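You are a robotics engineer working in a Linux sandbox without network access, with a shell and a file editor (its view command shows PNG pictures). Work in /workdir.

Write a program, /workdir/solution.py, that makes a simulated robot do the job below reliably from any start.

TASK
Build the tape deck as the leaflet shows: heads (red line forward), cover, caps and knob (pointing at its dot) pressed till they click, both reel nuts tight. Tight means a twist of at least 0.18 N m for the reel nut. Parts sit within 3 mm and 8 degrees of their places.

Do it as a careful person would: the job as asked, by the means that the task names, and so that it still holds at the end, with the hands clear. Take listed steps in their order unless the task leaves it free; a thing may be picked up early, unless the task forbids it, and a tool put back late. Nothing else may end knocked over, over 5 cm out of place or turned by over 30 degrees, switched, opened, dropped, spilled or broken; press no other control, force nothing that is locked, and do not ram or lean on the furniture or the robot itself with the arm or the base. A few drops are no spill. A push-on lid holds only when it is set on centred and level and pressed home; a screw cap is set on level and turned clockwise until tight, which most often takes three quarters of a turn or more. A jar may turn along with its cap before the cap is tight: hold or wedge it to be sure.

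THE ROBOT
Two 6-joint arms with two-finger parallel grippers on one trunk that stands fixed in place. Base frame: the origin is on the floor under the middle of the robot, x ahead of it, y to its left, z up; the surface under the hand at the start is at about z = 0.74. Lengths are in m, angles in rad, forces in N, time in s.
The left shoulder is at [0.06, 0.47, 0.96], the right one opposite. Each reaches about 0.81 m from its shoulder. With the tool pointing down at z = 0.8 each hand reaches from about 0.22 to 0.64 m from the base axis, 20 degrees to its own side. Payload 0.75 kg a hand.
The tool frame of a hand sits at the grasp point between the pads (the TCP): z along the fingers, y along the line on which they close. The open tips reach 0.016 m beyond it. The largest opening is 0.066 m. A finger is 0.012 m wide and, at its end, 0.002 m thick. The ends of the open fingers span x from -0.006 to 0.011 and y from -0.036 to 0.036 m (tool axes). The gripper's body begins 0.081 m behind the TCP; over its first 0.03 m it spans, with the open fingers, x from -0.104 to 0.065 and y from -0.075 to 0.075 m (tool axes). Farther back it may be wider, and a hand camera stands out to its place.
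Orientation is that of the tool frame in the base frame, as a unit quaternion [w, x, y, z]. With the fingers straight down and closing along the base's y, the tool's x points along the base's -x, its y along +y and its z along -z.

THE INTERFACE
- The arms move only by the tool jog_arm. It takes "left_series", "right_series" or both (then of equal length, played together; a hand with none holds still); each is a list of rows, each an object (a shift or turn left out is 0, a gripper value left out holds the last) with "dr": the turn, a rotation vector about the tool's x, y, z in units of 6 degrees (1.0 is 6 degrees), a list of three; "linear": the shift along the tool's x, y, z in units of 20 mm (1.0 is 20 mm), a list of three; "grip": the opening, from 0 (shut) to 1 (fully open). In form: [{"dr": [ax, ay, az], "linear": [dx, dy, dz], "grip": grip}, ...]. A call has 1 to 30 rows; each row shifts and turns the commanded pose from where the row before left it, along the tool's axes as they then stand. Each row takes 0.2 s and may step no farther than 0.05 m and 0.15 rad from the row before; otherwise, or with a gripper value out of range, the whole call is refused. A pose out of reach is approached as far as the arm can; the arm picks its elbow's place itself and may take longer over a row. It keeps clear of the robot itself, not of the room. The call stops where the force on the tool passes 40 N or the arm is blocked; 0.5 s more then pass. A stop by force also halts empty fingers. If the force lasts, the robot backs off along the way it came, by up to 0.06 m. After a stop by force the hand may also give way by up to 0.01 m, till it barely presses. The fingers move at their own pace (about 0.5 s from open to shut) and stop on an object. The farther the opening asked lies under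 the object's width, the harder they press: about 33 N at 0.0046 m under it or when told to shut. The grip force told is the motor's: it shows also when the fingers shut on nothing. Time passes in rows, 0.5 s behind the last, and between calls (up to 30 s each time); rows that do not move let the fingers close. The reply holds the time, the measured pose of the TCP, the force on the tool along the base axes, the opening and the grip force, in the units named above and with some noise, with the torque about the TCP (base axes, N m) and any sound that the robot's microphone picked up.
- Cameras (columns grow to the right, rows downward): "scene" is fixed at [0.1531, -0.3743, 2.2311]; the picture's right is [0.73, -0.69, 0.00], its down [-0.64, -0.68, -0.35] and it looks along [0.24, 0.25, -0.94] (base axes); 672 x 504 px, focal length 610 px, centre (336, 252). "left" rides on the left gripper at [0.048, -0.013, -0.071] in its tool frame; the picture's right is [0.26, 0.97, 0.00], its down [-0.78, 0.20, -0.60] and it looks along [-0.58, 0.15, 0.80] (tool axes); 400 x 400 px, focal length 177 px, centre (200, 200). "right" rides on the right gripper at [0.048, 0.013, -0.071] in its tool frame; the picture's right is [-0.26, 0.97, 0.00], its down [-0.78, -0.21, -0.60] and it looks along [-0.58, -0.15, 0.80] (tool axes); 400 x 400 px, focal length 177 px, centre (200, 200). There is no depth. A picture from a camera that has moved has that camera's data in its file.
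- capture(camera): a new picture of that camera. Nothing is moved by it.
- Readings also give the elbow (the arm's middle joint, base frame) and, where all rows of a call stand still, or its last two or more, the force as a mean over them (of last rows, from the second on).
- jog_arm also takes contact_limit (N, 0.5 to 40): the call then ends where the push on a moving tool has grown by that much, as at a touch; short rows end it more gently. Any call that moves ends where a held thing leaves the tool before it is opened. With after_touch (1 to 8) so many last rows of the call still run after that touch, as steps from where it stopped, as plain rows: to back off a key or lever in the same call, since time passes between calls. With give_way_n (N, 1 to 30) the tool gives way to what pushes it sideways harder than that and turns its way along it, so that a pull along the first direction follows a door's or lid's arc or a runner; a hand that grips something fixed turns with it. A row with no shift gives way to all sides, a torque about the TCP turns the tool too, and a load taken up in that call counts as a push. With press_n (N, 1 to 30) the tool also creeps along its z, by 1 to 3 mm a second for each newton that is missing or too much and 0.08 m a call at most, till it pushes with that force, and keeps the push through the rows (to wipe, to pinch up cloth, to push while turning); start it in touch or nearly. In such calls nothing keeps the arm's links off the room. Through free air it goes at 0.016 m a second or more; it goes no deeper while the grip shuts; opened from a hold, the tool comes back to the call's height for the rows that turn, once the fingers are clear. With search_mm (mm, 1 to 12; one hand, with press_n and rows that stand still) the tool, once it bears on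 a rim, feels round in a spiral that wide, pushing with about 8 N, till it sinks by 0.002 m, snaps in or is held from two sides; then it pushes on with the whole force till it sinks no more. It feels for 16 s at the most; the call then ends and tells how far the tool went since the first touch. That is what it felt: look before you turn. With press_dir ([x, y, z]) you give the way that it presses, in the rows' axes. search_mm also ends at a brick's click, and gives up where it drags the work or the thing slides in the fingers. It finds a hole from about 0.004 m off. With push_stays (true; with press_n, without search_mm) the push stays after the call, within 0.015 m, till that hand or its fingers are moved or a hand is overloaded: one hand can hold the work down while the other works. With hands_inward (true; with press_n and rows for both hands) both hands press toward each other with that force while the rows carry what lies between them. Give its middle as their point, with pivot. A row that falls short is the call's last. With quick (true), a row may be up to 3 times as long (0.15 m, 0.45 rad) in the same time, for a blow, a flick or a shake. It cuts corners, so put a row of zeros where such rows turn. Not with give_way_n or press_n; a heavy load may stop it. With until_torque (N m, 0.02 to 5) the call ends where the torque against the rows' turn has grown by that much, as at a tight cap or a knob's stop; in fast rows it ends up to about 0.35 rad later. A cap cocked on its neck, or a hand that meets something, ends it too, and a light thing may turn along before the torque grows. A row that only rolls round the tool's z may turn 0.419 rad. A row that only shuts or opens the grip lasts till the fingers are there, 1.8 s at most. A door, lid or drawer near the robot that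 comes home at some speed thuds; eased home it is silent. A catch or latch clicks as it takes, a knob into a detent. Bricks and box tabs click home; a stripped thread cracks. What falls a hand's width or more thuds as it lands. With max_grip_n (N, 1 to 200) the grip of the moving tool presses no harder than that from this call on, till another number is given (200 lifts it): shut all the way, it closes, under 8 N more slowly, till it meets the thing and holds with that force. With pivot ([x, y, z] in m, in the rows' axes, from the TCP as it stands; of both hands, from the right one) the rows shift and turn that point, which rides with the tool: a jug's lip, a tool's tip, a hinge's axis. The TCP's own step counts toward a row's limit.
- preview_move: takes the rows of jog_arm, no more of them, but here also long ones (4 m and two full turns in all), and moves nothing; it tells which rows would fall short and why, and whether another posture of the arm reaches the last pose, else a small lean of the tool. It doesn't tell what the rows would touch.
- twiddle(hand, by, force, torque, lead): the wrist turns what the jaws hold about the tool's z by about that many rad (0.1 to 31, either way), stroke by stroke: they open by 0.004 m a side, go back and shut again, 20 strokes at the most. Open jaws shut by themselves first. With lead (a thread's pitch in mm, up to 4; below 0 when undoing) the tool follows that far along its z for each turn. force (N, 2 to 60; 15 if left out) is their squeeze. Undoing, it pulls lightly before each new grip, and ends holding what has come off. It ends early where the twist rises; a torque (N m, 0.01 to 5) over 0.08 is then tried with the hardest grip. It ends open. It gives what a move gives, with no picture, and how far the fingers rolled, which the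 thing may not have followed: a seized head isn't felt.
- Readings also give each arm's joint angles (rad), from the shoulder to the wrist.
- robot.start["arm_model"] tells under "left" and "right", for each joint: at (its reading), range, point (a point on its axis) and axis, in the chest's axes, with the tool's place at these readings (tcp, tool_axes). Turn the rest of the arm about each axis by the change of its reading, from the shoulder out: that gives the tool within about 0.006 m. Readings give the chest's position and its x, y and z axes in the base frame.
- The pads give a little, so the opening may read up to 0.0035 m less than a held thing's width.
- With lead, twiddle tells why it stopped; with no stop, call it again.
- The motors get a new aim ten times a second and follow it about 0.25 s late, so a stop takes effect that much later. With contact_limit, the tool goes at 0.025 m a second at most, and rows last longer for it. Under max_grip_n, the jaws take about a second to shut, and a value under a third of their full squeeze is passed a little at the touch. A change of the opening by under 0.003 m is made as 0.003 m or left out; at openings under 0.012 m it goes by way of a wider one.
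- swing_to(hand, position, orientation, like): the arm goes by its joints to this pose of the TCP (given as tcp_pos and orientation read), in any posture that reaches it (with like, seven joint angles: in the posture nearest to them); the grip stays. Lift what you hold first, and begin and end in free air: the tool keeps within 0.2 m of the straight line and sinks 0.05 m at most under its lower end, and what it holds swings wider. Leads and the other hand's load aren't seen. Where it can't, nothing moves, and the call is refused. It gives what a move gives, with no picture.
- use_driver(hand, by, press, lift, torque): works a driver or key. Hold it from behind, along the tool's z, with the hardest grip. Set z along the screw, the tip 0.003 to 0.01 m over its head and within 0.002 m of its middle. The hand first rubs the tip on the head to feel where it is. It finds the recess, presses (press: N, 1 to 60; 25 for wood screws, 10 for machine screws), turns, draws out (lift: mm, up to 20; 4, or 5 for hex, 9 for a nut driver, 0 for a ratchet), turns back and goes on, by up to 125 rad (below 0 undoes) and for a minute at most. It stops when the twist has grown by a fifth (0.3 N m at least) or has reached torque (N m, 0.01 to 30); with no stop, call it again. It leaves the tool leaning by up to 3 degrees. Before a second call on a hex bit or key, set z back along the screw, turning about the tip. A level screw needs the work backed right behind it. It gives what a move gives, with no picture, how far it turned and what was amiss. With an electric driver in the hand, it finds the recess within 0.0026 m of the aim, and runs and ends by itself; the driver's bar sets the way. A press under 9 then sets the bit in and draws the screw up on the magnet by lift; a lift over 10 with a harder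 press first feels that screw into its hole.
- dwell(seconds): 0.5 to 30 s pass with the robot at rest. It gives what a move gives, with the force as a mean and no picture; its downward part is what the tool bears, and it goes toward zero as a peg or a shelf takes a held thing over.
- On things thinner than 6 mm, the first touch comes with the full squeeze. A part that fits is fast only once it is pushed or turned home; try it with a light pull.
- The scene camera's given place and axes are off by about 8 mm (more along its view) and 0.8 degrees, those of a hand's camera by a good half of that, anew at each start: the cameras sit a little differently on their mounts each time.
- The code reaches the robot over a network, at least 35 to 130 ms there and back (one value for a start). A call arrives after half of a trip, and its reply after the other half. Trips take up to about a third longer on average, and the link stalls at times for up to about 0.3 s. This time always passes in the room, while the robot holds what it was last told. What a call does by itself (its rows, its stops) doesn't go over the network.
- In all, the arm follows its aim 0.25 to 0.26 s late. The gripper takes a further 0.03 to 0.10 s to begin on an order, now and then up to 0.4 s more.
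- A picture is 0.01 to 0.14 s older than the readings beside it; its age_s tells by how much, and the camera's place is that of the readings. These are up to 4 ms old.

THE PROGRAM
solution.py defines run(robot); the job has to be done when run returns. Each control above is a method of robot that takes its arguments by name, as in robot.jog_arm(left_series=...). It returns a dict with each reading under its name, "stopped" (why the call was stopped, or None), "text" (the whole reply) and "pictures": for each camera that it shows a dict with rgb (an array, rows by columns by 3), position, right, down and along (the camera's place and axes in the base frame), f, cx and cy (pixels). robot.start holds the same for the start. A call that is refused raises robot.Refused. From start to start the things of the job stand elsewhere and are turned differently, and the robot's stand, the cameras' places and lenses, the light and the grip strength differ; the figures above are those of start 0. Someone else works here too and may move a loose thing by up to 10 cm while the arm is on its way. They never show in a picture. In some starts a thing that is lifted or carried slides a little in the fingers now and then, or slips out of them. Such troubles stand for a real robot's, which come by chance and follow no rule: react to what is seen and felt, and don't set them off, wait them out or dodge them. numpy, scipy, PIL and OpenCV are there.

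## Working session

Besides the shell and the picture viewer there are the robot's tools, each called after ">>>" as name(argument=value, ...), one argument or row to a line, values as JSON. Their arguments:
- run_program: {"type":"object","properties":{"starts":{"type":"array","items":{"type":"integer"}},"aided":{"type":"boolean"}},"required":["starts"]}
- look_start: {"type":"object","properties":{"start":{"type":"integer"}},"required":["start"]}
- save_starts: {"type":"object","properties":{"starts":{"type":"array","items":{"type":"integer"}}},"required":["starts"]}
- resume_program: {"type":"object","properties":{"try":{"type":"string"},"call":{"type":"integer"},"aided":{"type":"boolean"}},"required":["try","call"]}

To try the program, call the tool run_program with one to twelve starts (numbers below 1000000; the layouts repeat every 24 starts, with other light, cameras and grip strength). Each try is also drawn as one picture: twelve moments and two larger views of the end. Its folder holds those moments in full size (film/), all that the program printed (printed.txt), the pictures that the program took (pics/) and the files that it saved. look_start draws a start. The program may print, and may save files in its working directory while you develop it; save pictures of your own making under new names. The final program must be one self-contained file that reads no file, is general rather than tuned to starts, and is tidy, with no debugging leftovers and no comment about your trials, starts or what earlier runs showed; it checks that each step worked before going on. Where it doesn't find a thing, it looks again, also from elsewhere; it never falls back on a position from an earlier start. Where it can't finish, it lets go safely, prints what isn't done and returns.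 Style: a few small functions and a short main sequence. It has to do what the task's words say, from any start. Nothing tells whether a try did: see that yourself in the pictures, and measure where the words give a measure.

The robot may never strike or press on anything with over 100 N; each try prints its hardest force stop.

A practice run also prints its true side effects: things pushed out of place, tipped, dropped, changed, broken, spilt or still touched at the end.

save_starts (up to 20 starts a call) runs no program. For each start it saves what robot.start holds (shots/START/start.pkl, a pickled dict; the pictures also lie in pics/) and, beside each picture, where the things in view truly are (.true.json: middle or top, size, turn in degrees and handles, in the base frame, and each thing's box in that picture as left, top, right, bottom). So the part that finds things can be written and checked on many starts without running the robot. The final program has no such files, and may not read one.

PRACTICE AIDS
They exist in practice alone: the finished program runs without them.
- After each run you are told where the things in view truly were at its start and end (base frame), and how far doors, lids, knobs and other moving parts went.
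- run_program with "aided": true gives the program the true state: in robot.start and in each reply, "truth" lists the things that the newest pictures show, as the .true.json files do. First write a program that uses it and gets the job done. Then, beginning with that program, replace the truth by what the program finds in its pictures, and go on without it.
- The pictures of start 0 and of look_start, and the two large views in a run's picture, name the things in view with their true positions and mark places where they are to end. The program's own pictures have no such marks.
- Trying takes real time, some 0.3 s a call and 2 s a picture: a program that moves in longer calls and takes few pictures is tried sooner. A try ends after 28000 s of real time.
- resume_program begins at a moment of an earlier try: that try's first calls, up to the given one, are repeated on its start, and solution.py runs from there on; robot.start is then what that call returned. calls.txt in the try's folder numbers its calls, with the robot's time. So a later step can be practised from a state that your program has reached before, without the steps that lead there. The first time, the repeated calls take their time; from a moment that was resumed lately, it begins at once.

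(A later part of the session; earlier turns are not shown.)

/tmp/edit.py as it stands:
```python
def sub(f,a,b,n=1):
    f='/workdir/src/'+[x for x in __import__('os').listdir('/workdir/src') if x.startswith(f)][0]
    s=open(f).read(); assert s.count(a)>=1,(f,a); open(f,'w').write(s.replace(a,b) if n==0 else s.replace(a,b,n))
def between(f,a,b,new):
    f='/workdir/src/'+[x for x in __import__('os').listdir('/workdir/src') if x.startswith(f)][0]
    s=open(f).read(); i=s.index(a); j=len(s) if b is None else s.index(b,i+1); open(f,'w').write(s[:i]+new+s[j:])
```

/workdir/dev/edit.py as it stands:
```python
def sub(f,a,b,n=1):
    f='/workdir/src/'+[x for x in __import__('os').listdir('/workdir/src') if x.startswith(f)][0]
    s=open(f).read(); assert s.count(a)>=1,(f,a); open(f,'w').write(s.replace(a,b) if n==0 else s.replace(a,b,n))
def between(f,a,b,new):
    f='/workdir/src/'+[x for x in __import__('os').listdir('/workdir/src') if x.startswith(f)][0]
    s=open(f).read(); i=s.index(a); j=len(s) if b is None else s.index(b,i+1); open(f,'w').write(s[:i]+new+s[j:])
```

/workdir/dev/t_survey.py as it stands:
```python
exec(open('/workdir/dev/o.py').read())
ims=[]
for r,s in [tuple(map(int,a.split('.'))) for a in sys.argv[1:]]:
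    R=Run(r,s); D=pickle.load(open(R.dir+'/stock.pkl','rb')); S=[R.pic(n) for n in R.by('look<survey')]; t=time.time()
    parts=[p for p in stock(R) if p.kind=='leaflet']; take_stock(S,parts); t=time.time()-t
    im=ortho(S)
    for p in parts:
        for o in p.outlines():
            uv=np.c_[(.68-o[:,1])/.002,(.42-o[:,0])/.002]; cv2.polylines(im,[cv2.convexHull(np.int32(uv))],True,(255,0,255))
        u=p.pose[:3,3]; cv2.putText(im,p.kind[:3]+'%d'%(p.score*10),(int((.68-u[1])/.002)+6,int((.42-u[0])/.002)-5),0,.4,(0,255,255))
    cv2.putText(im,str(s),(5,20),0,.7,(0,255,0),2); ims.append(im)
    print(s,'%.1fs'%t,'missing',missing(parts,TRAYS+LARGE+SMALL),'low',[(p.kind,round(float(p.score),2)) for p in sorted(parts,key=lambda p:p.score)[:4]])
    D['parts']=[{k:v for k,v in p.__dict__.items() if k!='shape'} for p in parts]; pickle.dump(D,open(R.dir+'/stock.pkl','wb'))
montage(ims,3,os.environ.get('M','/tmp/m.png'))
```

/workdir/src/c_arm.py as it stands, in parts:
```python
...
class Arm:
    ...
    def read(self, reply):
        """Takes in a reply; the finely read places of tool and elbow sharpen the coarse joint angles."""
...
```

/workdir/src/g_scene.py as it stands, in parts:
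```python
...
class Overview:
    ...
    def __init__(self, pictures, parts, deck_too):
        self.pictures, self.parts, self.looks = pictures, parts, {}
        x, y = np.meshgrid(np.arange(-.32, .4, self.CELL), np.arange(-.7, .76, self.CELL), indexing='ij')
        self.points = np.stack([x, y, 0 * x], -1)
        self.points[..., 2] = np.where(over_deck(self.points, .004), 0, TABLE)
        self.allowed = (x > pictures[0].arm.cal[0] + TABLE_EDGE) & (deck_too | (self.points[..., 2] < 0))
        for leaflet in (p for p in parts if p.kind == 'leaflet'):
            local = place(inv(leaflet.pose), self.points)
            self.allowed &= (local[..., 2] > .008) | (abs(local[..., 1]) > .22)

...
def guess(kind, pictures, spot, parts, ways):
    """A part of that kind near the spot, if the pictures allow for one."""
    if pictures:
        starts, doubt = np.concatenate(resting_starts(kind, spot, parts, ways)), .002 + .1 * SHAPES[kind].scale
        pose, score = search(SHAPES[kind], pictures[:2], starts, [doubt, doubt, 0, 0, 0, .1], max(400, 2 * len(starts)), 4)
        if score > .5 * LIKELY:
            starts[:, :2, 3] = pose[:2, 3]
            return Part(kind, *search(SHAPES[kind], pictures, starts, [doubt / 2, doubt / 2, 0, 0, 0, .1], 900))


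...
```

View /tmp/m.png

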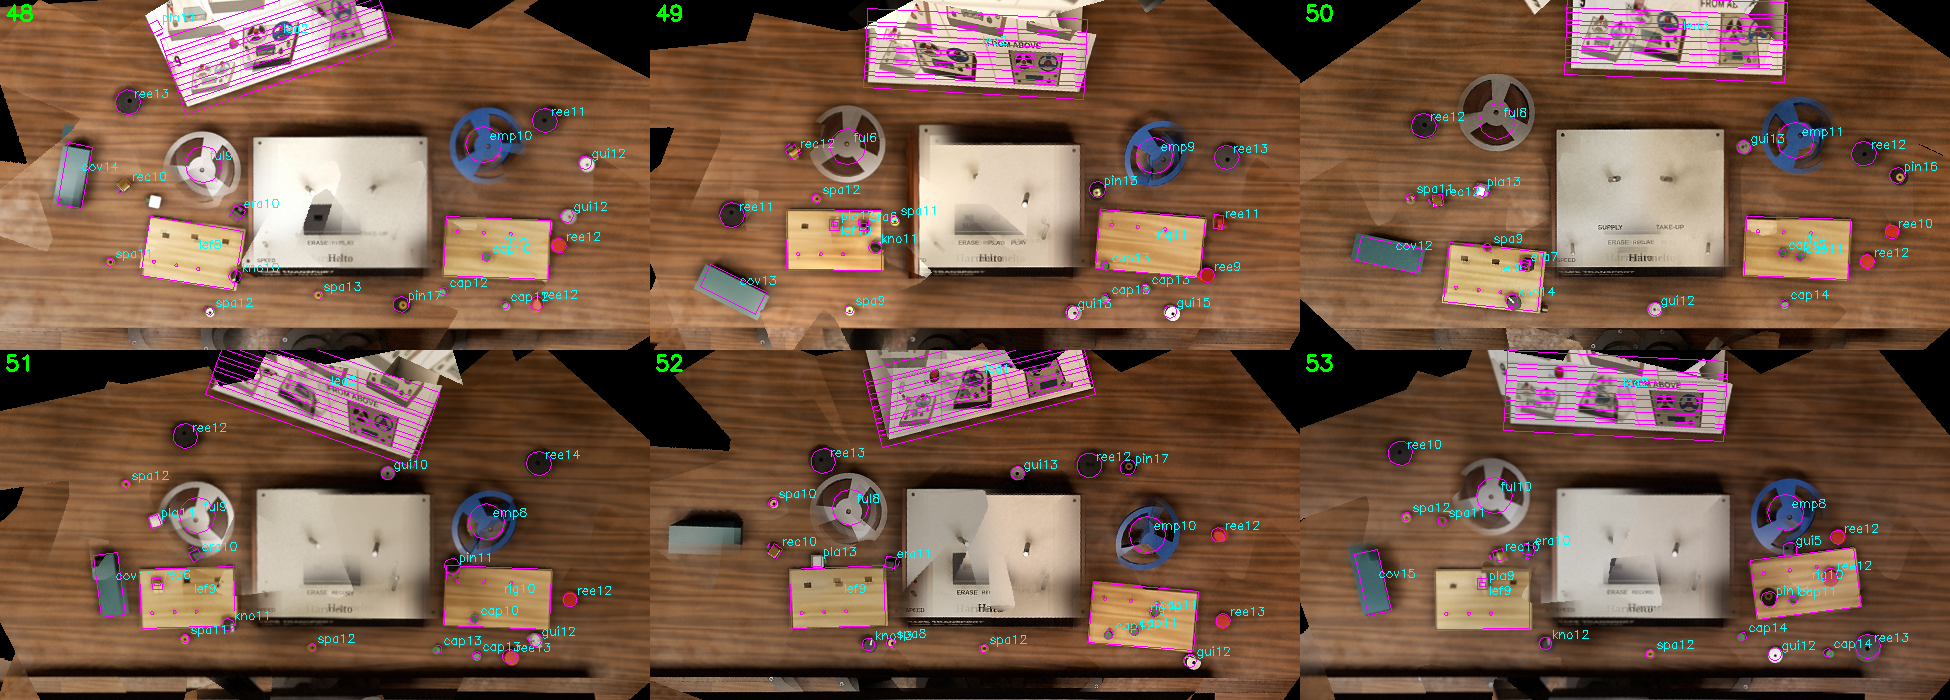

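```bash
cd /workdir && python3 - <<'E'
exec(open('/workdir/dev/edit.py').read())
sub('g_',"(abs(local[..., 1]) > .22)","(abs(local[..., 1]) > .33)")
sub('g_',"max(400, 2 * len(starts)), 4)","max(400, 4 * len(starts)), 4)")
E
export OMP_NUM_THREADS=1 OPENBLAS_NUM_THREADS=1; python3 dev/t_survey.py 20.48 20.52; (python3 dev/dry.py 54 55 56 57 58 59 > /tmp/o2 2>&1 &) ; python3 dev/dry.py 48 49 50 51 52 53 2>&1; sleep 15; cat /tmp/o2
```

```text
48 11.3s missing [] low [('leaflet', 0.25), ('left tray', 0.88), ('right tray', 0.89), ('full reel', 0.92)]
52 10.6s missing [] low [('leaflet', 0.16), ('spacer', 0.85), ('full reel', 0.89), ('cover', 1.0)]
48 34s  | eras l50/[8]>40_ l19[1]>19 | reco l9[6]>10_ r50[3]>40 | play l10[5]>10_ r50[2]>40 | cove l29[1]>29 | knob l7[0]>7 | spac l7[0]>7 | spac l7[3]>7_ r0[0]>0 | spac l44[3]>44 | guid r37[2]>37 | guid r7[0]>7 | pinc r7[0]>7 | cap r37[2]>37 | cap r7[0]>7 | cap r7[0]>7 | reel l37[2]>37 | reel r29[1]>29 | full l65/[5]>94 | empt r65/[5]>94 | reel r44[2]>44 l80 | reel r22[0]>22 r120
One view is left out: no free way.
49 37s  | eras l40[6]>40_ r29[1]>29 | reco !!FAIL no way to grasp the record head at [115 393 -64] | play l40[13]>50_ r9[8]>9_ r39[5]>50_ r9[0]>9 | cove !!FAIL no way to grasp the cover at [-158  513  -56] | knob l30[1]>29 | spac l30[2]>29 | spac r22[1]>22 | spac l45[7]>44_ r0[0]>0 | guid r7[0]>7 | guid r7[0]>7 | pinc r7[0]>7 | cap r7[0] !!FAIL no free way at [-112 -231  -55] | cap r7[0]>7 | cap r7[0]>7 | reel l37[6]>37_ r22[1]>22 | reel r15[0]>15 | full !!FAIL no way to grasp the full reel at [126 284 -32] | empt r61/[6]>94>94 !!FAIL no free way at [ 58 -80  22] | reel r37[2]>52 r110 | reel r7[0]>7 r120
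50 25s  | eras l20[0]>19 | reco l10[6]>10_ r50[3]>40 | play l0[5]>0_ r50[2]>40 | cove l29[1]>29 | knob l7[0]>7 | spac l7[0]>7 | spac l0[3]>0_ r15[1]>15 | spac MISSING | guid l7[0]>7 | guid r30/[6]>29 | pinc r7[0]>7 | cap r7[3]>7_ l7[0]>7 | cap r7[0]>7 | cap r7[0]>7 | reel l37[2]>37 | reel r37[1]>37 | full l65/[6]>94 | empt r65/[6]>94 | reel r7[4]>7_ l37[1]>37 l60 | reel r37[1]>37 r60
51 31s  | eras l30/[6]>30_ r39[2]>50 | reco l40[7]>50_ r39[3]>50 | play l39[2]>50 | cove l20[1]>19 | knob l7[0]>7 | spac l0[0]>0 | spac l7[4]>7_ r0[0]>0 | spac l45[3]>44 | guid !!FAIL no way to grasp the guide roller at [173 -95 -67] | guid r7[0]>7 | pinc r7[0]>7 | cap r15[1] !!FAIL no free way at [-178 -195  -67] | cap r7[0]>7 | cap r7[0]>7 | reel l30[1]>29 | reel r7[0]>7 | full l65/[4]>94 | empt r65/[5]>94 | reel r22[0]>22 r110 | reel r7[0]>7 r120
One view is left out: no free way.
52 43s  | eras l19[6]>20_ r39[2]>50 | reco l39[6]>50_ r9[0]>9 | play l0[9]>0_ l39[5]>50_ r9[0]>9 | cove l40[1]>40 | knob l7[0]>7 | spac r0[0]>0 | spac r0[0]>0 | spac l45[8]>45_ r0[0]>0 | guid r7[2]>7 | guid r15[1]>15 | pinc r7[0]>7 | cap r7[0]>7 | cap r7[0]>7 | cap r7[0]>7 | reel l37[2]>37 | reel r7[0]>7 | full l65/[4]>94 | empt r65/[6]>94>94 !!FAIL no free way at [ 58 -80  22] | reel r7[0]>7 r120 | reel r7[0]>7 r120
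One view is left out: no free way.
One view is left out: no free way.
53 41s  | eras l9[5]>9_ r39[2]>50 | reco l10[6]>10_ l50[3]>40 | play r50[8]>40_ r49[2]>40 | cove l40[1]>40 | knob r7[0]>7 | spac r0[1]>0 | spac l45[8]>45_ r0[0]>0 | spac l45[8]>45_ r0[0]>0 | guid r7[0]>7 | guid r11/[2]>44 | pinc r7[0]>7 | cap r7[0]>7 | cap r7[0]>7 | cap r7[0]>7 | reel l37[1]>37 | reel r7[0]>7 | full l65/[4]>94 | empt r65/[5]>94 | reel r15[0]>15 r120 | reel r7[0]>7 r120
One view is left out: no free way.
54 41s  | eras l20[6]>19_ r39[2]>50 | reco l40[6]>50_ r9[0]>9 | play l20[8]>20_ l39[6]>50_ r9[0]>9 | cove l29[2]>29 | knob l7[0]>7 | spac l7[0]>7 | spac r22[2]>22 | spac l45[8]>45_ r0[0]>0 | guid r7[0]>7 | guid r7[0]>7 | pinc r7[0]>7 | cap r7[0]>7 | cap r7[0]>7 | cap r7[0]>7 | reel l37[1]>37 | reel r7[0]>7 | full l65/[4]>94 | empt r65/[5]>94 | reel r7[0]>7 r120 | reel r7[0]>7 r120
One view is left out: no free way.
55 33s  | eras !!FAIL no way to grasp the erase head at [  6 291 -64] | reco l0[6]>0_ l50[2]>40 | play l40[7]>50_ r40[2]>49 | cove l19[2]>19 | knob l7[0]>7 | spac l0[0]>0 | spac l15[6]>15_ r0[0]>0 | spac l37[2]>37 | guid r30[1]>29 | guid r7[0]>7 | pinc r7[0]>7 | cap r29[1]>29 | cap r7[0]>7 | cap r7[0]>7 | reel l22[1]>22 | reel r15[0]>15 | full l65/[5]>94 | empt r65/[4]>94 | reel r37[1]>37 l110 | reel r14[0]>15 r120
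56 33s  | eras r19[1]>19 | reco l50[7]>40_ r9[0]>9 | play l30[7]>59_ r9[0]>9 | cove l50[3]>50 | knob l7[0]>7 | spac l15[1]>15 | spac l15[3]>15_ r0[0]>0 | spac l15[3]>15_ r0[0]>0 | guid r7[0]>7 | guid r15[3]>15 | pinc r7[0]>7 | cap r7[0]>7 | cap r7[0]>7 | cap r7[0]>7 | reel l45[2]>44 | reel r7[0]>7 | full !!FAIL no way to grasp the full reel at [ 50 307 -32] | empt r65/[5]>94 | reel r22[0]>22 r120 | reel r7[0]>7 r120
57 39s  | eras l19[10]>19_ r9[6]>9_ l30[3]>59 | reco l30[8]>59_ r9[0]>9 | play l30[10]>60_ r40[2]>49 | cove l40[2]>40 | knob l7[0]>7 | spac l15[1]>15 | spac l22[5]>22_ r0[0]>0 | spac l22[5]>22_ r0[0]>0 | guid r7[0]>7 | guid r7[0]>7 | pinc r7[0]>7 | cap r7[0]>7 | cap r7[0]>7 | cap r7[0]>7 | reel l44[2]>44 | reel r7[0]>7 | full l65/[5]>94 | empt r65/[5]>94 | reel r22[0]>22 r120 | reel r7[0]>7 r120
58 38s  | eras l29[5]>29_ r39[2]>50 | reco l9[10]>9_ l60[6]>29_ r9[0]>9 | play l19[9]>19_ r30[4]>59 | cove l50[2]>49 | knob l22[0]>22 | spac l45[3]>44 | spac r22[1]>22 | spac l22[5]>22_ r0[0]>0 | guid r7[0]>7 | guid r7[0]>7 | pinc r7[0]>7 | cap r7[0]>7 | cap r7[0]>7 | cap r7[0]>7 | reel l44[2]>44 | reel r15[0]>15 | full l65/[5]>94 | empt r65/[6]>94 | reel r22[0]>22 r120 | reel r7[0]>7 r120
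```

```bash
cd /workdir && ls -la . src dev && cat build.sh && wc -l src/*.py
```

```text
.:
total 128
drwxr-xr-x  9 agent agent  4096 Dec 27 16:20 .
drwxr-xr-x 22 root  root   4096 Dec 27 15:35 ..
drwxr-xr-x  2 agent agent  4096 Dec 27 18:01 __pycache__
-rwxr-xr-x  1 agent agent   195 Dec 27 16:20 build.sh
drwxr-xr-x  2 agent agent  4096 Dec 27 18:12 dev
drwxr-xr-x  2 agent agent  4096 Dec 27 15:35 pics
drwxr-xr-x 52 agent agent  4096 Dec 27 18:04 runs
drwxr-xr-x 26 agent agent  4096 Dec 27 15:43 shots
-rw-r--r--  1 agent agent 84820 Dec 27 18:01 solution.py
drwxr-xr-x  2 agent agent  4096 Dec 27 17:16 src
drwxr-xr-x  3 agent agent  4096 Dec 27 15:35 start0

dev:
total 924
drwxr-xr-x 2 agent agent   4096 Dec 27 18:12 .
drwxr-xr-x 9 agent agent   4096 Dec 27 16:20 ..
-rw-r--r-- 1 agent agent   2327 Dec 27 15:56 ba0.py
-rw-r--r-- 1 agent agent   7371 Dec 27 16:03 ba1.pkl
-rw-r--r-- 1 agent agent   1088 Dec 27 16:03 ba1.py
-rw-r--r-- 1 agent agent    790 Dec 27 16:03 ba2.py
-rw-r--r-- 1 agent agent  17260 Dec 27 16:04 ba3.pkl
-rw-r--r-- 1 agent agent   1431 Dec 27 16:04 ba3.py
-rw-r--r-- 1 agent agent   4246 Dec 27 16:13 ba4.pkl
-rw-r--r-- 1 agent agent   2008 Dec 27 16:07 ba4.py
-rw-r--r-- 1 agent agent   2324 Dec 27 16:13 ba5.py
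-rw-r--r-- 1 agent agent 234741 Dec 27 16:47 colours.pkl
-rw-r--r-- 1 agent agent   1566 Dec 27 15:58 decks.pkl
-rw-r--r-- 1 agent agent   1439 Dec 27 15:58 decks.py
-rw-r--r-- 1 agent agent   2613 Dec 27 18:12 dry.py
-rw-r--r-- 1 agent agent    468 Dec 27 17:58 edit.py
-rw-r--r-- 1 agent agent   2133 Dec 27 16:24 exp1.py
-rw-r--r-- 1 agent agent   2347 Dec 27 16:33 exp2.py
-rw-r--r-- 1 agent agent   1242 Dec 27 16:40 exp3.py
-rw-r--r-- 1 agent agent    377 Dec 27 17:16 exp4.py
-rw-r--r-- 1 agent agent   6695 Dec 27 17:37 exp5.py
-rw-r--r-- 1 agent agent    657 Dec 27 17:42 exp6.py
-rw-r--r-- 1 agent agent    608 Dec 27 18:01 exp7.py
-rw-r--r-- 1 agent agent   1082 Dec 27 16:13 geo.py
-rw-r--r-- 1 agent agent    876 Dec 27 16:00 gripview.py
-rw-r--r-- 1 agent agent   3059 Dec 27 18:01 hooks.py
-rw-r--r-- 1 agent agent   4852 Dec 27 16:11 k2.py
-rw-r--r-- 1 agent agent   2419 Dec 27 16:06 kinfit.py
-rw-r--r-- 1 agent agent   6422 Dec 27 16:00 kit.py
-rw-r--r-- 1 agent agent   5594 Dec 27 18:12 o.py
-rw-r--r-- 1 agent agent   1268 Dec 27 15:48 off.py
-rw-r--r-- 1 agent agent 517208 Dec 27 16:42 selfcol.pkl
-rw-r--r-- 1 agent agent   1125 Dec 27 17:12 t_fail.py
-rw-r--r-- 1 agent agent    865 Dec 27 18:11 t_loc.py
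-rw-r--r-- 1 agent agent   1239 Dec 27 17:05 t_plan.py
-rw-r--r-- 1 agent agent   1045 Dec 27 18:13 t_survey.py
-rw-r--r-- 1 agent agent   4924 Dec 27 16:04 vis0.py

src:
total 108
drwxr-xr-x 2 agent agent  4096 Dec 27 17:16 .
drwxr-xr-x 9 agent agent  4096 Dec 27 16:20 ..
-rw-r--r-- 1 agent agent  3886 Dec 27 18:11 a_base.py
-rw-r--r-- 1 agent agent  4415 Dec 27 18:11 b_room.py
-rw-r--r-- 1 agent agent  9983 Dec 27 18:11 c_arm.py
-rw-r--r-- 1 agent agent  8198 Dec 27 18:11 d_calib.py
-rw-r--r-- 1 agent agent  6416 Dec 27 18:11 e_kinds.py
-rw-r--r-- 1 agent agent  7272 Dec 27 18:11 f_vision.py
-rw-r--r-- 1 agent agent 12183 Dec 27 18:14 g_scene.py
-rw-r--r-- 1 agent agent 12114 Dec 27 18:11 h_plan.py
-rw-r--r-- 1 agent agent  1288 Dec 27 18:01 i_steps.py
-rw-r--r-- 1 agent agent 16623 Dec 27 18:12 j_job.py
#!/bin/sh
# build.sh [dev files...] : solution.py from src/, with optional dev files appended
cd /workdir; cat src/*.py "$@" > solution.py; python3 -m py_compile solution.py && wc -l solution.py
  114 src/a_base.py
   86 src/b_room.py
  188 src/c_arm.py
  156 src/d_calib.py
  130 src/e_kinds.py
  129 src/f_vision.py
  241 src/g_scene.py
  222 src/h_plan.py
   23 src/i_steps.py
  358 src/j_job.py
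 1647 total
```

```bash
cd /workdir && cat src/a_base.py src/b_room.py src/c_arm.py
```

```text
"""Builds the tape deck with two arms, guided by their hand cameras.

All places are kept in the deck's frame: origin in the middle of its top plate, x to the back, y to the left, z up.
"""
import cv2
import numpy as np
from numpy.linalg import inv, norm
from scipy.spatial.transform import Rotation

cv2.setNumThreads(1)
MM, DEG = 1e-3, np.pi / 180
EX, EY, EZ = np.eye(3)


class Trouble(Exception):
    """A step did not work out."""


# ---------------------------------------------------------------- poses

def frame(R=np.eye(3), p=(0, 0, 0)):
    """Pose matrix (or a stack of them) from rotation and position."""
    R, p = np.asarray(R), np.asarray(p)
    M = np.zeros(np.broadcast_shapes(R.shape[:-2], p.shape[:-1]) + (4, 4))
    M[..., :3, :3], M[..., :3, 3], M[..., 3, 3] = R, p, 1
    return M


def turn(axis, angle):
    """Pose (or a stack of them) turned about a unit axis."""
    K, a = np.cross(np.eye(3), axis), np.asarray(angle, float)[..., None, None]
    return frame(np.eye(3) + np.sin(a) * K + (1 - np.cos(a)) * (K @ K))


def shift(x=0., y=0., z=0.):
    return frame(p=np.stack(np.broadcast_arrays(x, y, z), -1))


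def twist(x):
    """Pose from a shift and a rotation vector."""
    return frame(cv2.Rodrigues(np.array(x[3:6], float))[0], x[:3])


def untwist(M):
    return np.r_[M[:3, 3], Rotation.from_matrix(M[:3, :3]).as_rotvec()]


def place(M, points):
    return np.asarray(points) @ np.swapaxes(M[..., :3, :3], -1, -2) + (M[..., None, :3, 3] if M.ndim > 2 else M[:3, 3])


def unit(v):
    return v / (norm(v, axis=-1, keepdims=True) + 1e-12)


def angle_between(a, b):
    return np.arccos(np.clip((unit(a) * unit(b)).sum(-1), -1, 1))


def ramp(x, zero, one):
    return np.clip((x - zero) / (one - zero), 0, 1)


def grid(*axes):
    """All combinations of the axes' values, one flat array for each axis."""
    return [g.ravel() for g in np.meshgrid(*axes, indexing='ij')]


def slopes(function, x, step=1e-5):
    """Value and Jacobian of a vector function."""
    y = function(x)
    return y, np.stack([(function(x + d) - y) / step for d in np.eye(len(x)) * step], -1)


# ---------------------------------------------------------------- kinematics (shoulder frame, right arm's signs)

ELBOW, FOREARM, HAND = np.array([.0595, 0, .3]), .3, .2
LOW = np.array([-1.6, -1.7, .25, -2.97, -1.65, -2.97])
HIGH = np.array([1.6, 1.17, 2.85, 2.97, 1.65, 2.97])


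def links(q):
    """Poses of elbow and tool."""
    q = np.moveaxis(q, -1, 0)
    elbow = turn(EZ, q[0]) @ turn(EY, q[1]) @ frame(p=ELBOW)
    wrist = elbow @ turn(EY, q[2]) @ shift(z=FOREARM)
    return elbow, wrist @ turn(EZ, q[3]) @ turn(EY, q[4]) @ turn(EZ, q[5]) @ shift(z=HAND)


def strain(q):
    """Cost of a posture: a stretched elbow, a straight wrist or a joint near its limit."""
    cost = (2 * ramp(q[..., 2], .8, .3) + 2 * ramp(abs(q[..., 4]), .35, .1)
            + ramp(np.minimum(q - LOW, HIGH - q).min(-1), .2, 0))
    return np.nan_to_num(cost, nan=np.inf)


def forward(q):
    return links(q)[1]


def inverse(M):
    """Joint angles for both wrist postures, shape (..., 2, 6); NaN where out of reach."""
    w = M[..., :3, 3] - HAND * M[..., :3, 2]
    upper, bend = norm(ELBOW), np.arctan2(ELBOW[0], ELBOW[2])
    cos = ((w * w).sum(-1) - upper ** 2 - FOREARM ** 2) / (2 * upper * FOREARM)
    e = np.arccos(np.where(abs(cos) <= 1, cos, np.nan))
    q1, q3 = np.arctan2(w[..., 1], w[..., 0]), e + bend
    q2 = (np.arctan2(norm(w[..., :2], axis=-1), w[..., 2]) - bend
          - np.arctan2(FOREARM * np.sin(e), upper + FOREARM * np.cos(e)))
    W = turn(EY, -q2 - q3) @ turn(EZ, -q1) @ M
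    return np.stack([np.stack([q1, q2, q3, np.arctan2(s * W[..., 1, 2], s * W[..., 0, 2]),
                               s * np.arccos(np.clip(W[..., 2, 2], -1, 1)),
                               np.arctan2(s * W[..., 2, 1], -s * W[..., 2, 0])], -1) for s in (1, -1)], -2)


# ---------------------------------------------------------------- the deck, the gripper and room to move

PLATE = np.array([134.6, 161.7]) * MM
TABLE = -74.5 * MM
GUIDE_POSTS, PINCH_POST, CAPSTAN = [(-40, 138), (-40, -138)], (-92, -94), (-69, -94)
SPINDLES, KNOB_SHAFT, SOCKETS = [(58, 80), (58, -80)], (-103, 124.5), [(-68, 49), (-68, 12), (-68, -25)]
OPEN, TIP, TIP_MIDDLE = 66 * MM, 15.5 * MM, 3 * MM


def box_points(xs, ys, zs, step=1000):
    """Points on the faces of a box given in mm."""
    axes = [np.linspace(a, b, int(np.ceil((b - a) / s)) + 1) for (a, b), s in zip((xs, ys, zs), np.broadcast_to(step, 3))]
    P = np.stack(grid(*axes), -1)
    return P[((P == P.min(0)) | (P == P.max(0))).any(1)] * MM


def finger_points(width):
    """Points on both fingers at an opening, shape (2, n, 3)."""
    z = np.array([15.5, 12, 8, 3, -3, -10, -18, -27, -37, -50, -64])
    back = np.minimum(15.5 - z, 67)
    low, high, inner, outer = -2 - .38 * back, 8 + .3 * back, .08 * back, 2 + .39 * back
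    P = np.concatenate([np.c_[low + a * (high - low), width / 2 / MM + y, z] for a in (0, .3, .7, 1) for y in (inner, outer)])
    return np.stack([P, P * [1, -1, 1]]) * MM


BODY = np.concatenate([box_points((-18, 18), (-75, 75), (-100, -76), (18, 14, 24)),
                       box_points((40, 65), (-28, 28), (-100, -80), (13, 14, 20)),
                       box_points((-35, 25), (-25, 25), (-220, -110), (60, 25, 28)),
                       place(shift(-.106, 0, -.099) @ turn(EY, 25 * DEG), box_points((0, 66), (-25, 25), (-25, 0), (17, 13, 25)))])
HULL = np.r_[BODY[::3], box_points((-35, 25), (-25, 25), (-230, -220)), finger_points(OPEN)[:, [0, 10, 77, 87]].reshape(-1, 3)]


def clear_of_self(tools):
    """Whether the gripper keeps off the arm's own column and platform, for tool poses in the shoulder's frame."""
    P = place(tools, HULL)
    column = norm(np.maximum(P, [-9, -9, -.03]) + [0, 0, .03], axis=-1)
    platform = norm(np.maximum(P[..., ::2] - [.11, -.13], 0), axis=-1)
    return ((column > .11) & (platform > .02)).all(-1)


class Room:
    """Height maps of all that the gripper must keep off."""
    CELL, HALF = 1.5 * MM, np.array([.6, .85])

    def __init__(self, solids, roofs=()):
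        """Solids are point sets, taken as their outlines from above at their greatest height; roofs have room below."""
        self.roofs, heights = roofs, np.full(np.int32(2 * self.HALF / self.CELL), TABLE, np.float32)
        for points in sorted(solids, key=lambda P: P[:, 2].max()):
            outline = cv2.convexHull(np.int32(((points[:, :2] + self.HALF) / self.CELL)[:, ::-1] * 16 - 8))
            cv2.fillConvexPoly(heights, outline, float(points[:, 2].max()), cv2.LINE_8, 4)
        self.maps = {k: cv2.dilate(heights, np.ones((2 * k + 1,) * 2)) for k in (0, 1, 2, 6)}

    def above(self, points, margin):
        """Height of points over what lies within a margin of so many cells."""
        i = np.int32(np.clip((points[..., :2] + self.HALF) / self.CELL, 0, np.array(self.maps[0].shape) - 1))
        free = points[..., 2] - self.maps[margin][i[..., 0], i[..., 1]]
        for middle, radius, half in self.roofs:
            under = ((points[..., :2] - middle[:2]) ** 2).sum(-1) < (radius + margin * self.CELL) ** 2
            free = np.where(under, np.minimum(free, abs(points[..., 2] - middle[2]) - half), free)
        return free

    def fingers(self, tools, width, margin=1):
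        return self.above(place(tools, finger_points(width).reshape(-1, 3)), margin).min(-1)

    def body(self, tools, margin=2):
        return self.above(place(tools, BODY), margin).min(-1)

    def clearance(self, tools, width, load=None):
        """Least height of the gripper (and of the points it carries) over things, for each tool pose."""
        free = np.minimum(self.fingers(tools, width), self.body(tools))
        return free if load is None else np.minimum(free, self.above(place(tools, load), 1).min(-1))


def block(xs, ys, top):
    return box_points(xs, ys, (top - 1, top))


def disc(x, y, radius, top):
    a = np.arange(16) * np.pi / 8
    return np.c_[x + radius * np.cos(a), y + radius * np.sin(a), np.full(16, top)] * MM


DECK = ([block((-135, 135), (-170, 170), 0), block((-88, -48), (-46, 70), 10), disc(*CAPSTAN, 4, 25),
         disc(*KNOB_SHAFT, 3, 12)] + [disc(*p, 3, 33) for p in GUIDE_POSTS + [PINCH_POST]]
        + [disc(*p, 4, 37) for p in SPINDLES])

# ---------------------------------------------------------------- an arm with its camera

PLAY = np.array([4, 9, 4, 2.5, 2.5, 2]) * MM        # how far each joint trails its aim by friction, rad
SLACK = np.array([15, 32, 15, 12, 12, 10]) * MM     # a step back that surely reverses each joint
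SAG = np.array([0, 8.5, 0, 0, 0, 0]) * MM
TRAVEL_COST = np.array([1, 1, 1, .5, .5, .35])


def rows_between(A, B):
    """Rows of jog_arm that lead from pose A to pose B."""
    x = untwist(inv(A) @ B)
    n = int(max(norm(x[:3]) / .047, norm(x[3:]) / .145)) + 1
    return [{'linear': (twist(-x * i / n)[:3, :3] @ x[:3] / n / .02).tolist(), 'dr': (x[3:] / n / (6 * DEG)).tolist()}
            for i in range(n)]


class Arm:
    """Moves one arm. Its calibration holds base pose (6), joint offsets (6) and camera mounting (6)."""

    def __init__(self, robot, name):
        self.robot, self.name, self.side = robot, name, 1 if name == 'right' else -1
        self.signs = np.array([self.side, 1, 1, self.side, 1, self.side])
        self.shoulder = np.array([.06, -.47 * self.side, .96])
        self.lag, self.opening, self.load, self.clicked = np.zeros(6), OPEN, None, False
        self.read(robot.start)
        picture = robot.start['pictures'][name]
        axes = Rotation.from_matrix(np.array([picture[k] for k in ('right', 'down', 'along')]).T).as_matrix()
        self.nominal_mount = inv(forward(self.q)) @ frame(axes, picture['position'] - self.shoulder)
        self.guess_deck(np.array([.49, -.11, .812]))

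    def guess_deck(self, middle):
        """Starts the calibration afresh, with the deck about there in the robot's frame."""
        self.cal = np.r_[self.shoulder - middle, np.zeros(15)]
        self.doubt = np.diag(np.r_[.05, .05, .01, .003, .003, .05, 1e-4, [.05] * 5, [.005] * 3, [.008] * 3] ** 2)

    def read(self, reply):
        """Takes in a reply; the finely read places of tool and elbow sharpen the coarse joint angles."""
        self.reply, get = reply, lambda key: np.array(reply[f'{self.name}_{key}'])
        tool = frame(Rotation.from_quat(np.roll(get('orientation'), -1)).as_matrix(), get('tcp_pos') - self.shoulder)
        coarse = np.delete(get('joint angles'), 2) * self.signs

        def misfit(q):
            elbow, M = links(q)
            return np.r_[untwist(inv(tool) @ M) * [8, 8, 8, .7, .7, .7], q - coarse,
                         8 * (elbow[:3, 3] + self.shoulder - get('elbow'))]
        error, J = slopes(misfit, coarse)
        self.q = coarse - np.linalg.lstsq(J, error, rcond=None)[0]
        self.width = float(get('gripper_width'))
        return reply

    def tool(self, q=None, cal=None):
        """True tool pose at the joint readings q."""
        q, cal = self.q if q is None else q, self.cal if cal is None else cal
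        return twist(cal[:6]) @ forward(q + cal[6:12])

    def mount(self, cal=None):
        return self.nominal_mount @ twist((self.cal if cal is None else cal)[12:])

    def solve(self, tools):
        """Joint readings, shape (..., 2, 6), that put the tool there; NaN beyond reach or limits."""
        q = inverse(inv(twist(self.cal[:6])) @ tools) - self.cal[6:12]
        q[~((q > LOW) & (q < HIGH)).all(-1)] = np.nan
        near = np.isfinite(q[..., 0]) & (tools[..., None, 0, 3] < self.cal[0] + .36)
        q[near] = np.where(clear_of_self(forward(q[near]))[:, None], q[near], np.nan)
        return q

    def nearest(self, tool, q=None):
        """The joint readings for a tool pose that lie next to q."""
        q = self.q if q is None else q
        options = inverse(inv(twist(self.cal[:6])) @ tool) - self.cal[6:12]
        options = q + (options - q + np.pi) % (2 * np.pi) - np.pi
        best = options[np.argmin(np.nan_to_num(abs(options - q).sum(1), nan=99))]
        if not ((best > LOW - .07) & (best < HIGH + .05)).all():
            raise Trouble('a pose is out of reach')
        return best

    def jog(self, rows, **options):
        for i in range(0, len(rows), 30):
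            reply = self.read(self.robot.jog_arm(**{self.name + '_series': rows[i:i + 30]}, **options))
            self.clicked |= 'snap' in reply['text']
            if 'now the measured' in reply['text'] or 'press_n' in options:
                self.lag = SAG
            if self.load is not None and self.width < .4 * self.opening:
                raise Trouble('the part has slipped out of the fingers')
            if reply['stopped']:
                break
        return self.reply

    def follow(self, path, **options):
        """Leads the joints through a path, aiming ahead of it by their friction."""
        rows, last, aim = [], self.q, forward(self.q + self.lag - SAG)
        for q in path:
            self.lag = np.clip(self.lag + 12 * np.sign(q - last) * np.maximum(abs(q - last) - 1e-3, 0), -PLAY, PLAY)
            last, before, aim = q, aim, forward(q + self.lag - SAG)
            rows += rows_between(before, aim)
        return self.jog(rows + [{}], **options)

    def line(self, goal, step=.02, **options):
        """Moves the tool straight to a pose."""
        start, path = self.tool(), [self.q]
        x = untwist(inv(start) @ goal)
        n = int(max(norm(x[:3]) / step, norm(x[3:]) / .12)) + 1
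        for i in range(1, n + 1):
            path.append(self.nearest(start @ twist(x * i / n), path[-1]))
        return self.follow(path[1:], **options)

    def rise(self, height, **options):
        return self.line(shift(z=height) @ self.tool(), **options)

    def settle(self, goal, tolerance=.8 * MM, tries=7, point=(0, 0, TIP)):
        """Brings a point of the tool to where the goal pose has it, every joint's play taken up for going down."""
        target = self.nearest(goal)
        sinking = self.nearest(shift(z=-2 * MM) @ goal) - target
        way = np.where(sinking > 0, 1, -1)
        for attempt in range(tries):
            miss = place(goal, point) - place(self.tool(), point)
            if attempt and norm(miss * [1, 1, .5]) < tolerance:
                return True
            share = 1 if attempt == 0 or norm(miss) > 3 * MM else .6
            before = self.q + self.lag - SAG
            self.lag = way * PLAY
            aim = self.q + share * (target - self.q) + self.lag - SAG
            poses = forward(np.array([before] + [aim - way * SLACK * k for k in (1, 1, .3, 0)]))
            self.jog([row for A, B in zip(poses, poses[1:]) for row in rows_between(A, B)] + [{}])
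        return False

    def press(self, force, rows=2, **options):
        """Pushes straight down with a force."""
        self.jog([{}] * rows, press_n=force, press_dir=(-self.tool()[2, :3]).tolist(), **options)

    def route(self, goal, room):
        """A joint path to the goal, arched as much as it takes to clear the room."""
        t = np.linspace(0, 1, 60)[:, None]
        for arch, joint in zip(*grid([0, .06, .12, .2, .3, .45, .6, .8, 1.1], [1, 2])):
            path = self.q + t * (goal - self.q) - arch * np.minimum(1, 5 * np.minimum(t, 1 - t)) * np.eye(6)[joint]
            free = room.clearance(self.tool(path), self.opening, self.load)
            wanted = np.minimum(.03, np.minimum(free[0] + t[:, 0] * .15, free[-1] + (1 - t[:, 0]) * .15) - .004)
            if (free > wanted).all() and (path > LOW - .08).all() and clear_of_self(forward(path[10:-10])).all():
                break
        else:
            raise Trouble('no free way')
        tools = forward(path)
        size = np.max([norm(np.diff(tools[:, :3, 3], axis=0), axis=1) / .04, abs(np.diff(path, axis=0)).max(1) / .2,
                       norm(np.diff(tools[:, :3, :3], axis=0), axis=(1, 2)) / .19], 0)
        gone = np.r_[0, np.cumsum(size + 1e-9)]
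        marks = np.linspace(0, gone[-1], int(gone[-1]) + 2)[1:]
        return np.stack([np.interp(marks, gone, joint) for joint in path.T], 1)

    def travel(self, goal, room):
        for attempt in range(4):
            self.follow(self.route(goal, room))
            if abs(self.q - goal).max() < .08:
                return
        raise Trouble(f'the {self.name} arm does not get where it should')

    def park(self, room):
        goal = np.r_[-.25 * self.side, -.75, 1.9, self.q[3:]]
        if abs(self.q - goal).max() > .1:
            self.travel(goal, room)

    def grip(self, width, **options):
        self.opening, self.load = min(width, OPEN), None
        if abs(self.width - self.opening) > MM:
            self.jog([{'grip': self.opening / OPEN}], **options)

    def aim_camera(self, target, distance, room, direction=-EZ, heading=None):
        """Joint readings that show the target above the fingertips, seen as nearly along direction as may be."""
        azimuth, slant, roll, extra = grid(np.arange(16) * np.pi / 8, np.arange(0, 61, 10) * DEG, np.arange(18) * np.pi / 9, [0, .04, .1])
        rays = turn(EZ, azimuth) @ turn(EY, np.pi - slant) @ turn(EZ, roll)
        tools = frame(p=target) @ rays @ shift(z=-distance - extra) @ turn(EX, -.25) @ inv(self.mount())
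        q = self.solve(tools)
        beam = np.stack(grid([-.012, 0, .012], [-.012, 0, .012], np.arange(-.15, -.03, .008)), -1)
        hidden = (room.above(place(frame(p=target) @ rays[::54], beam), 0) < 0).reshape(-1, 9, len(beam) // 9).any(2).mean(1)
        cost = 6 * angle_between(rays[:, :3, 2], direction) + 30 * extra + 8 * np.repeat(hidden, 54)
        cost = cost[:, None] + .5 * abs(q - self.q) @ TRAVEL_COST + .7 * strain(q)
        if heading is not None:
            cost += 3 * angle_between(-rays[:, :3, 1], np.array([np.cos(heading), np.sin(heading), 0]))[:, None]
        order = np.argsort(cost.ravel())[:np.isfinite(cost).sum()]
        for batch in np.array_split(order, 12):
            free = batch[room.clearance(tools[batch // 2], self.opening) > .025]
            if len(free):
                return q.reshape(-1, 6)[free[0]]
        raise Trouble('no view of that place')

    def snap(self):
        return Picture(self, self.robot.capture(camera=self.name)['pictures'][self.name])
```

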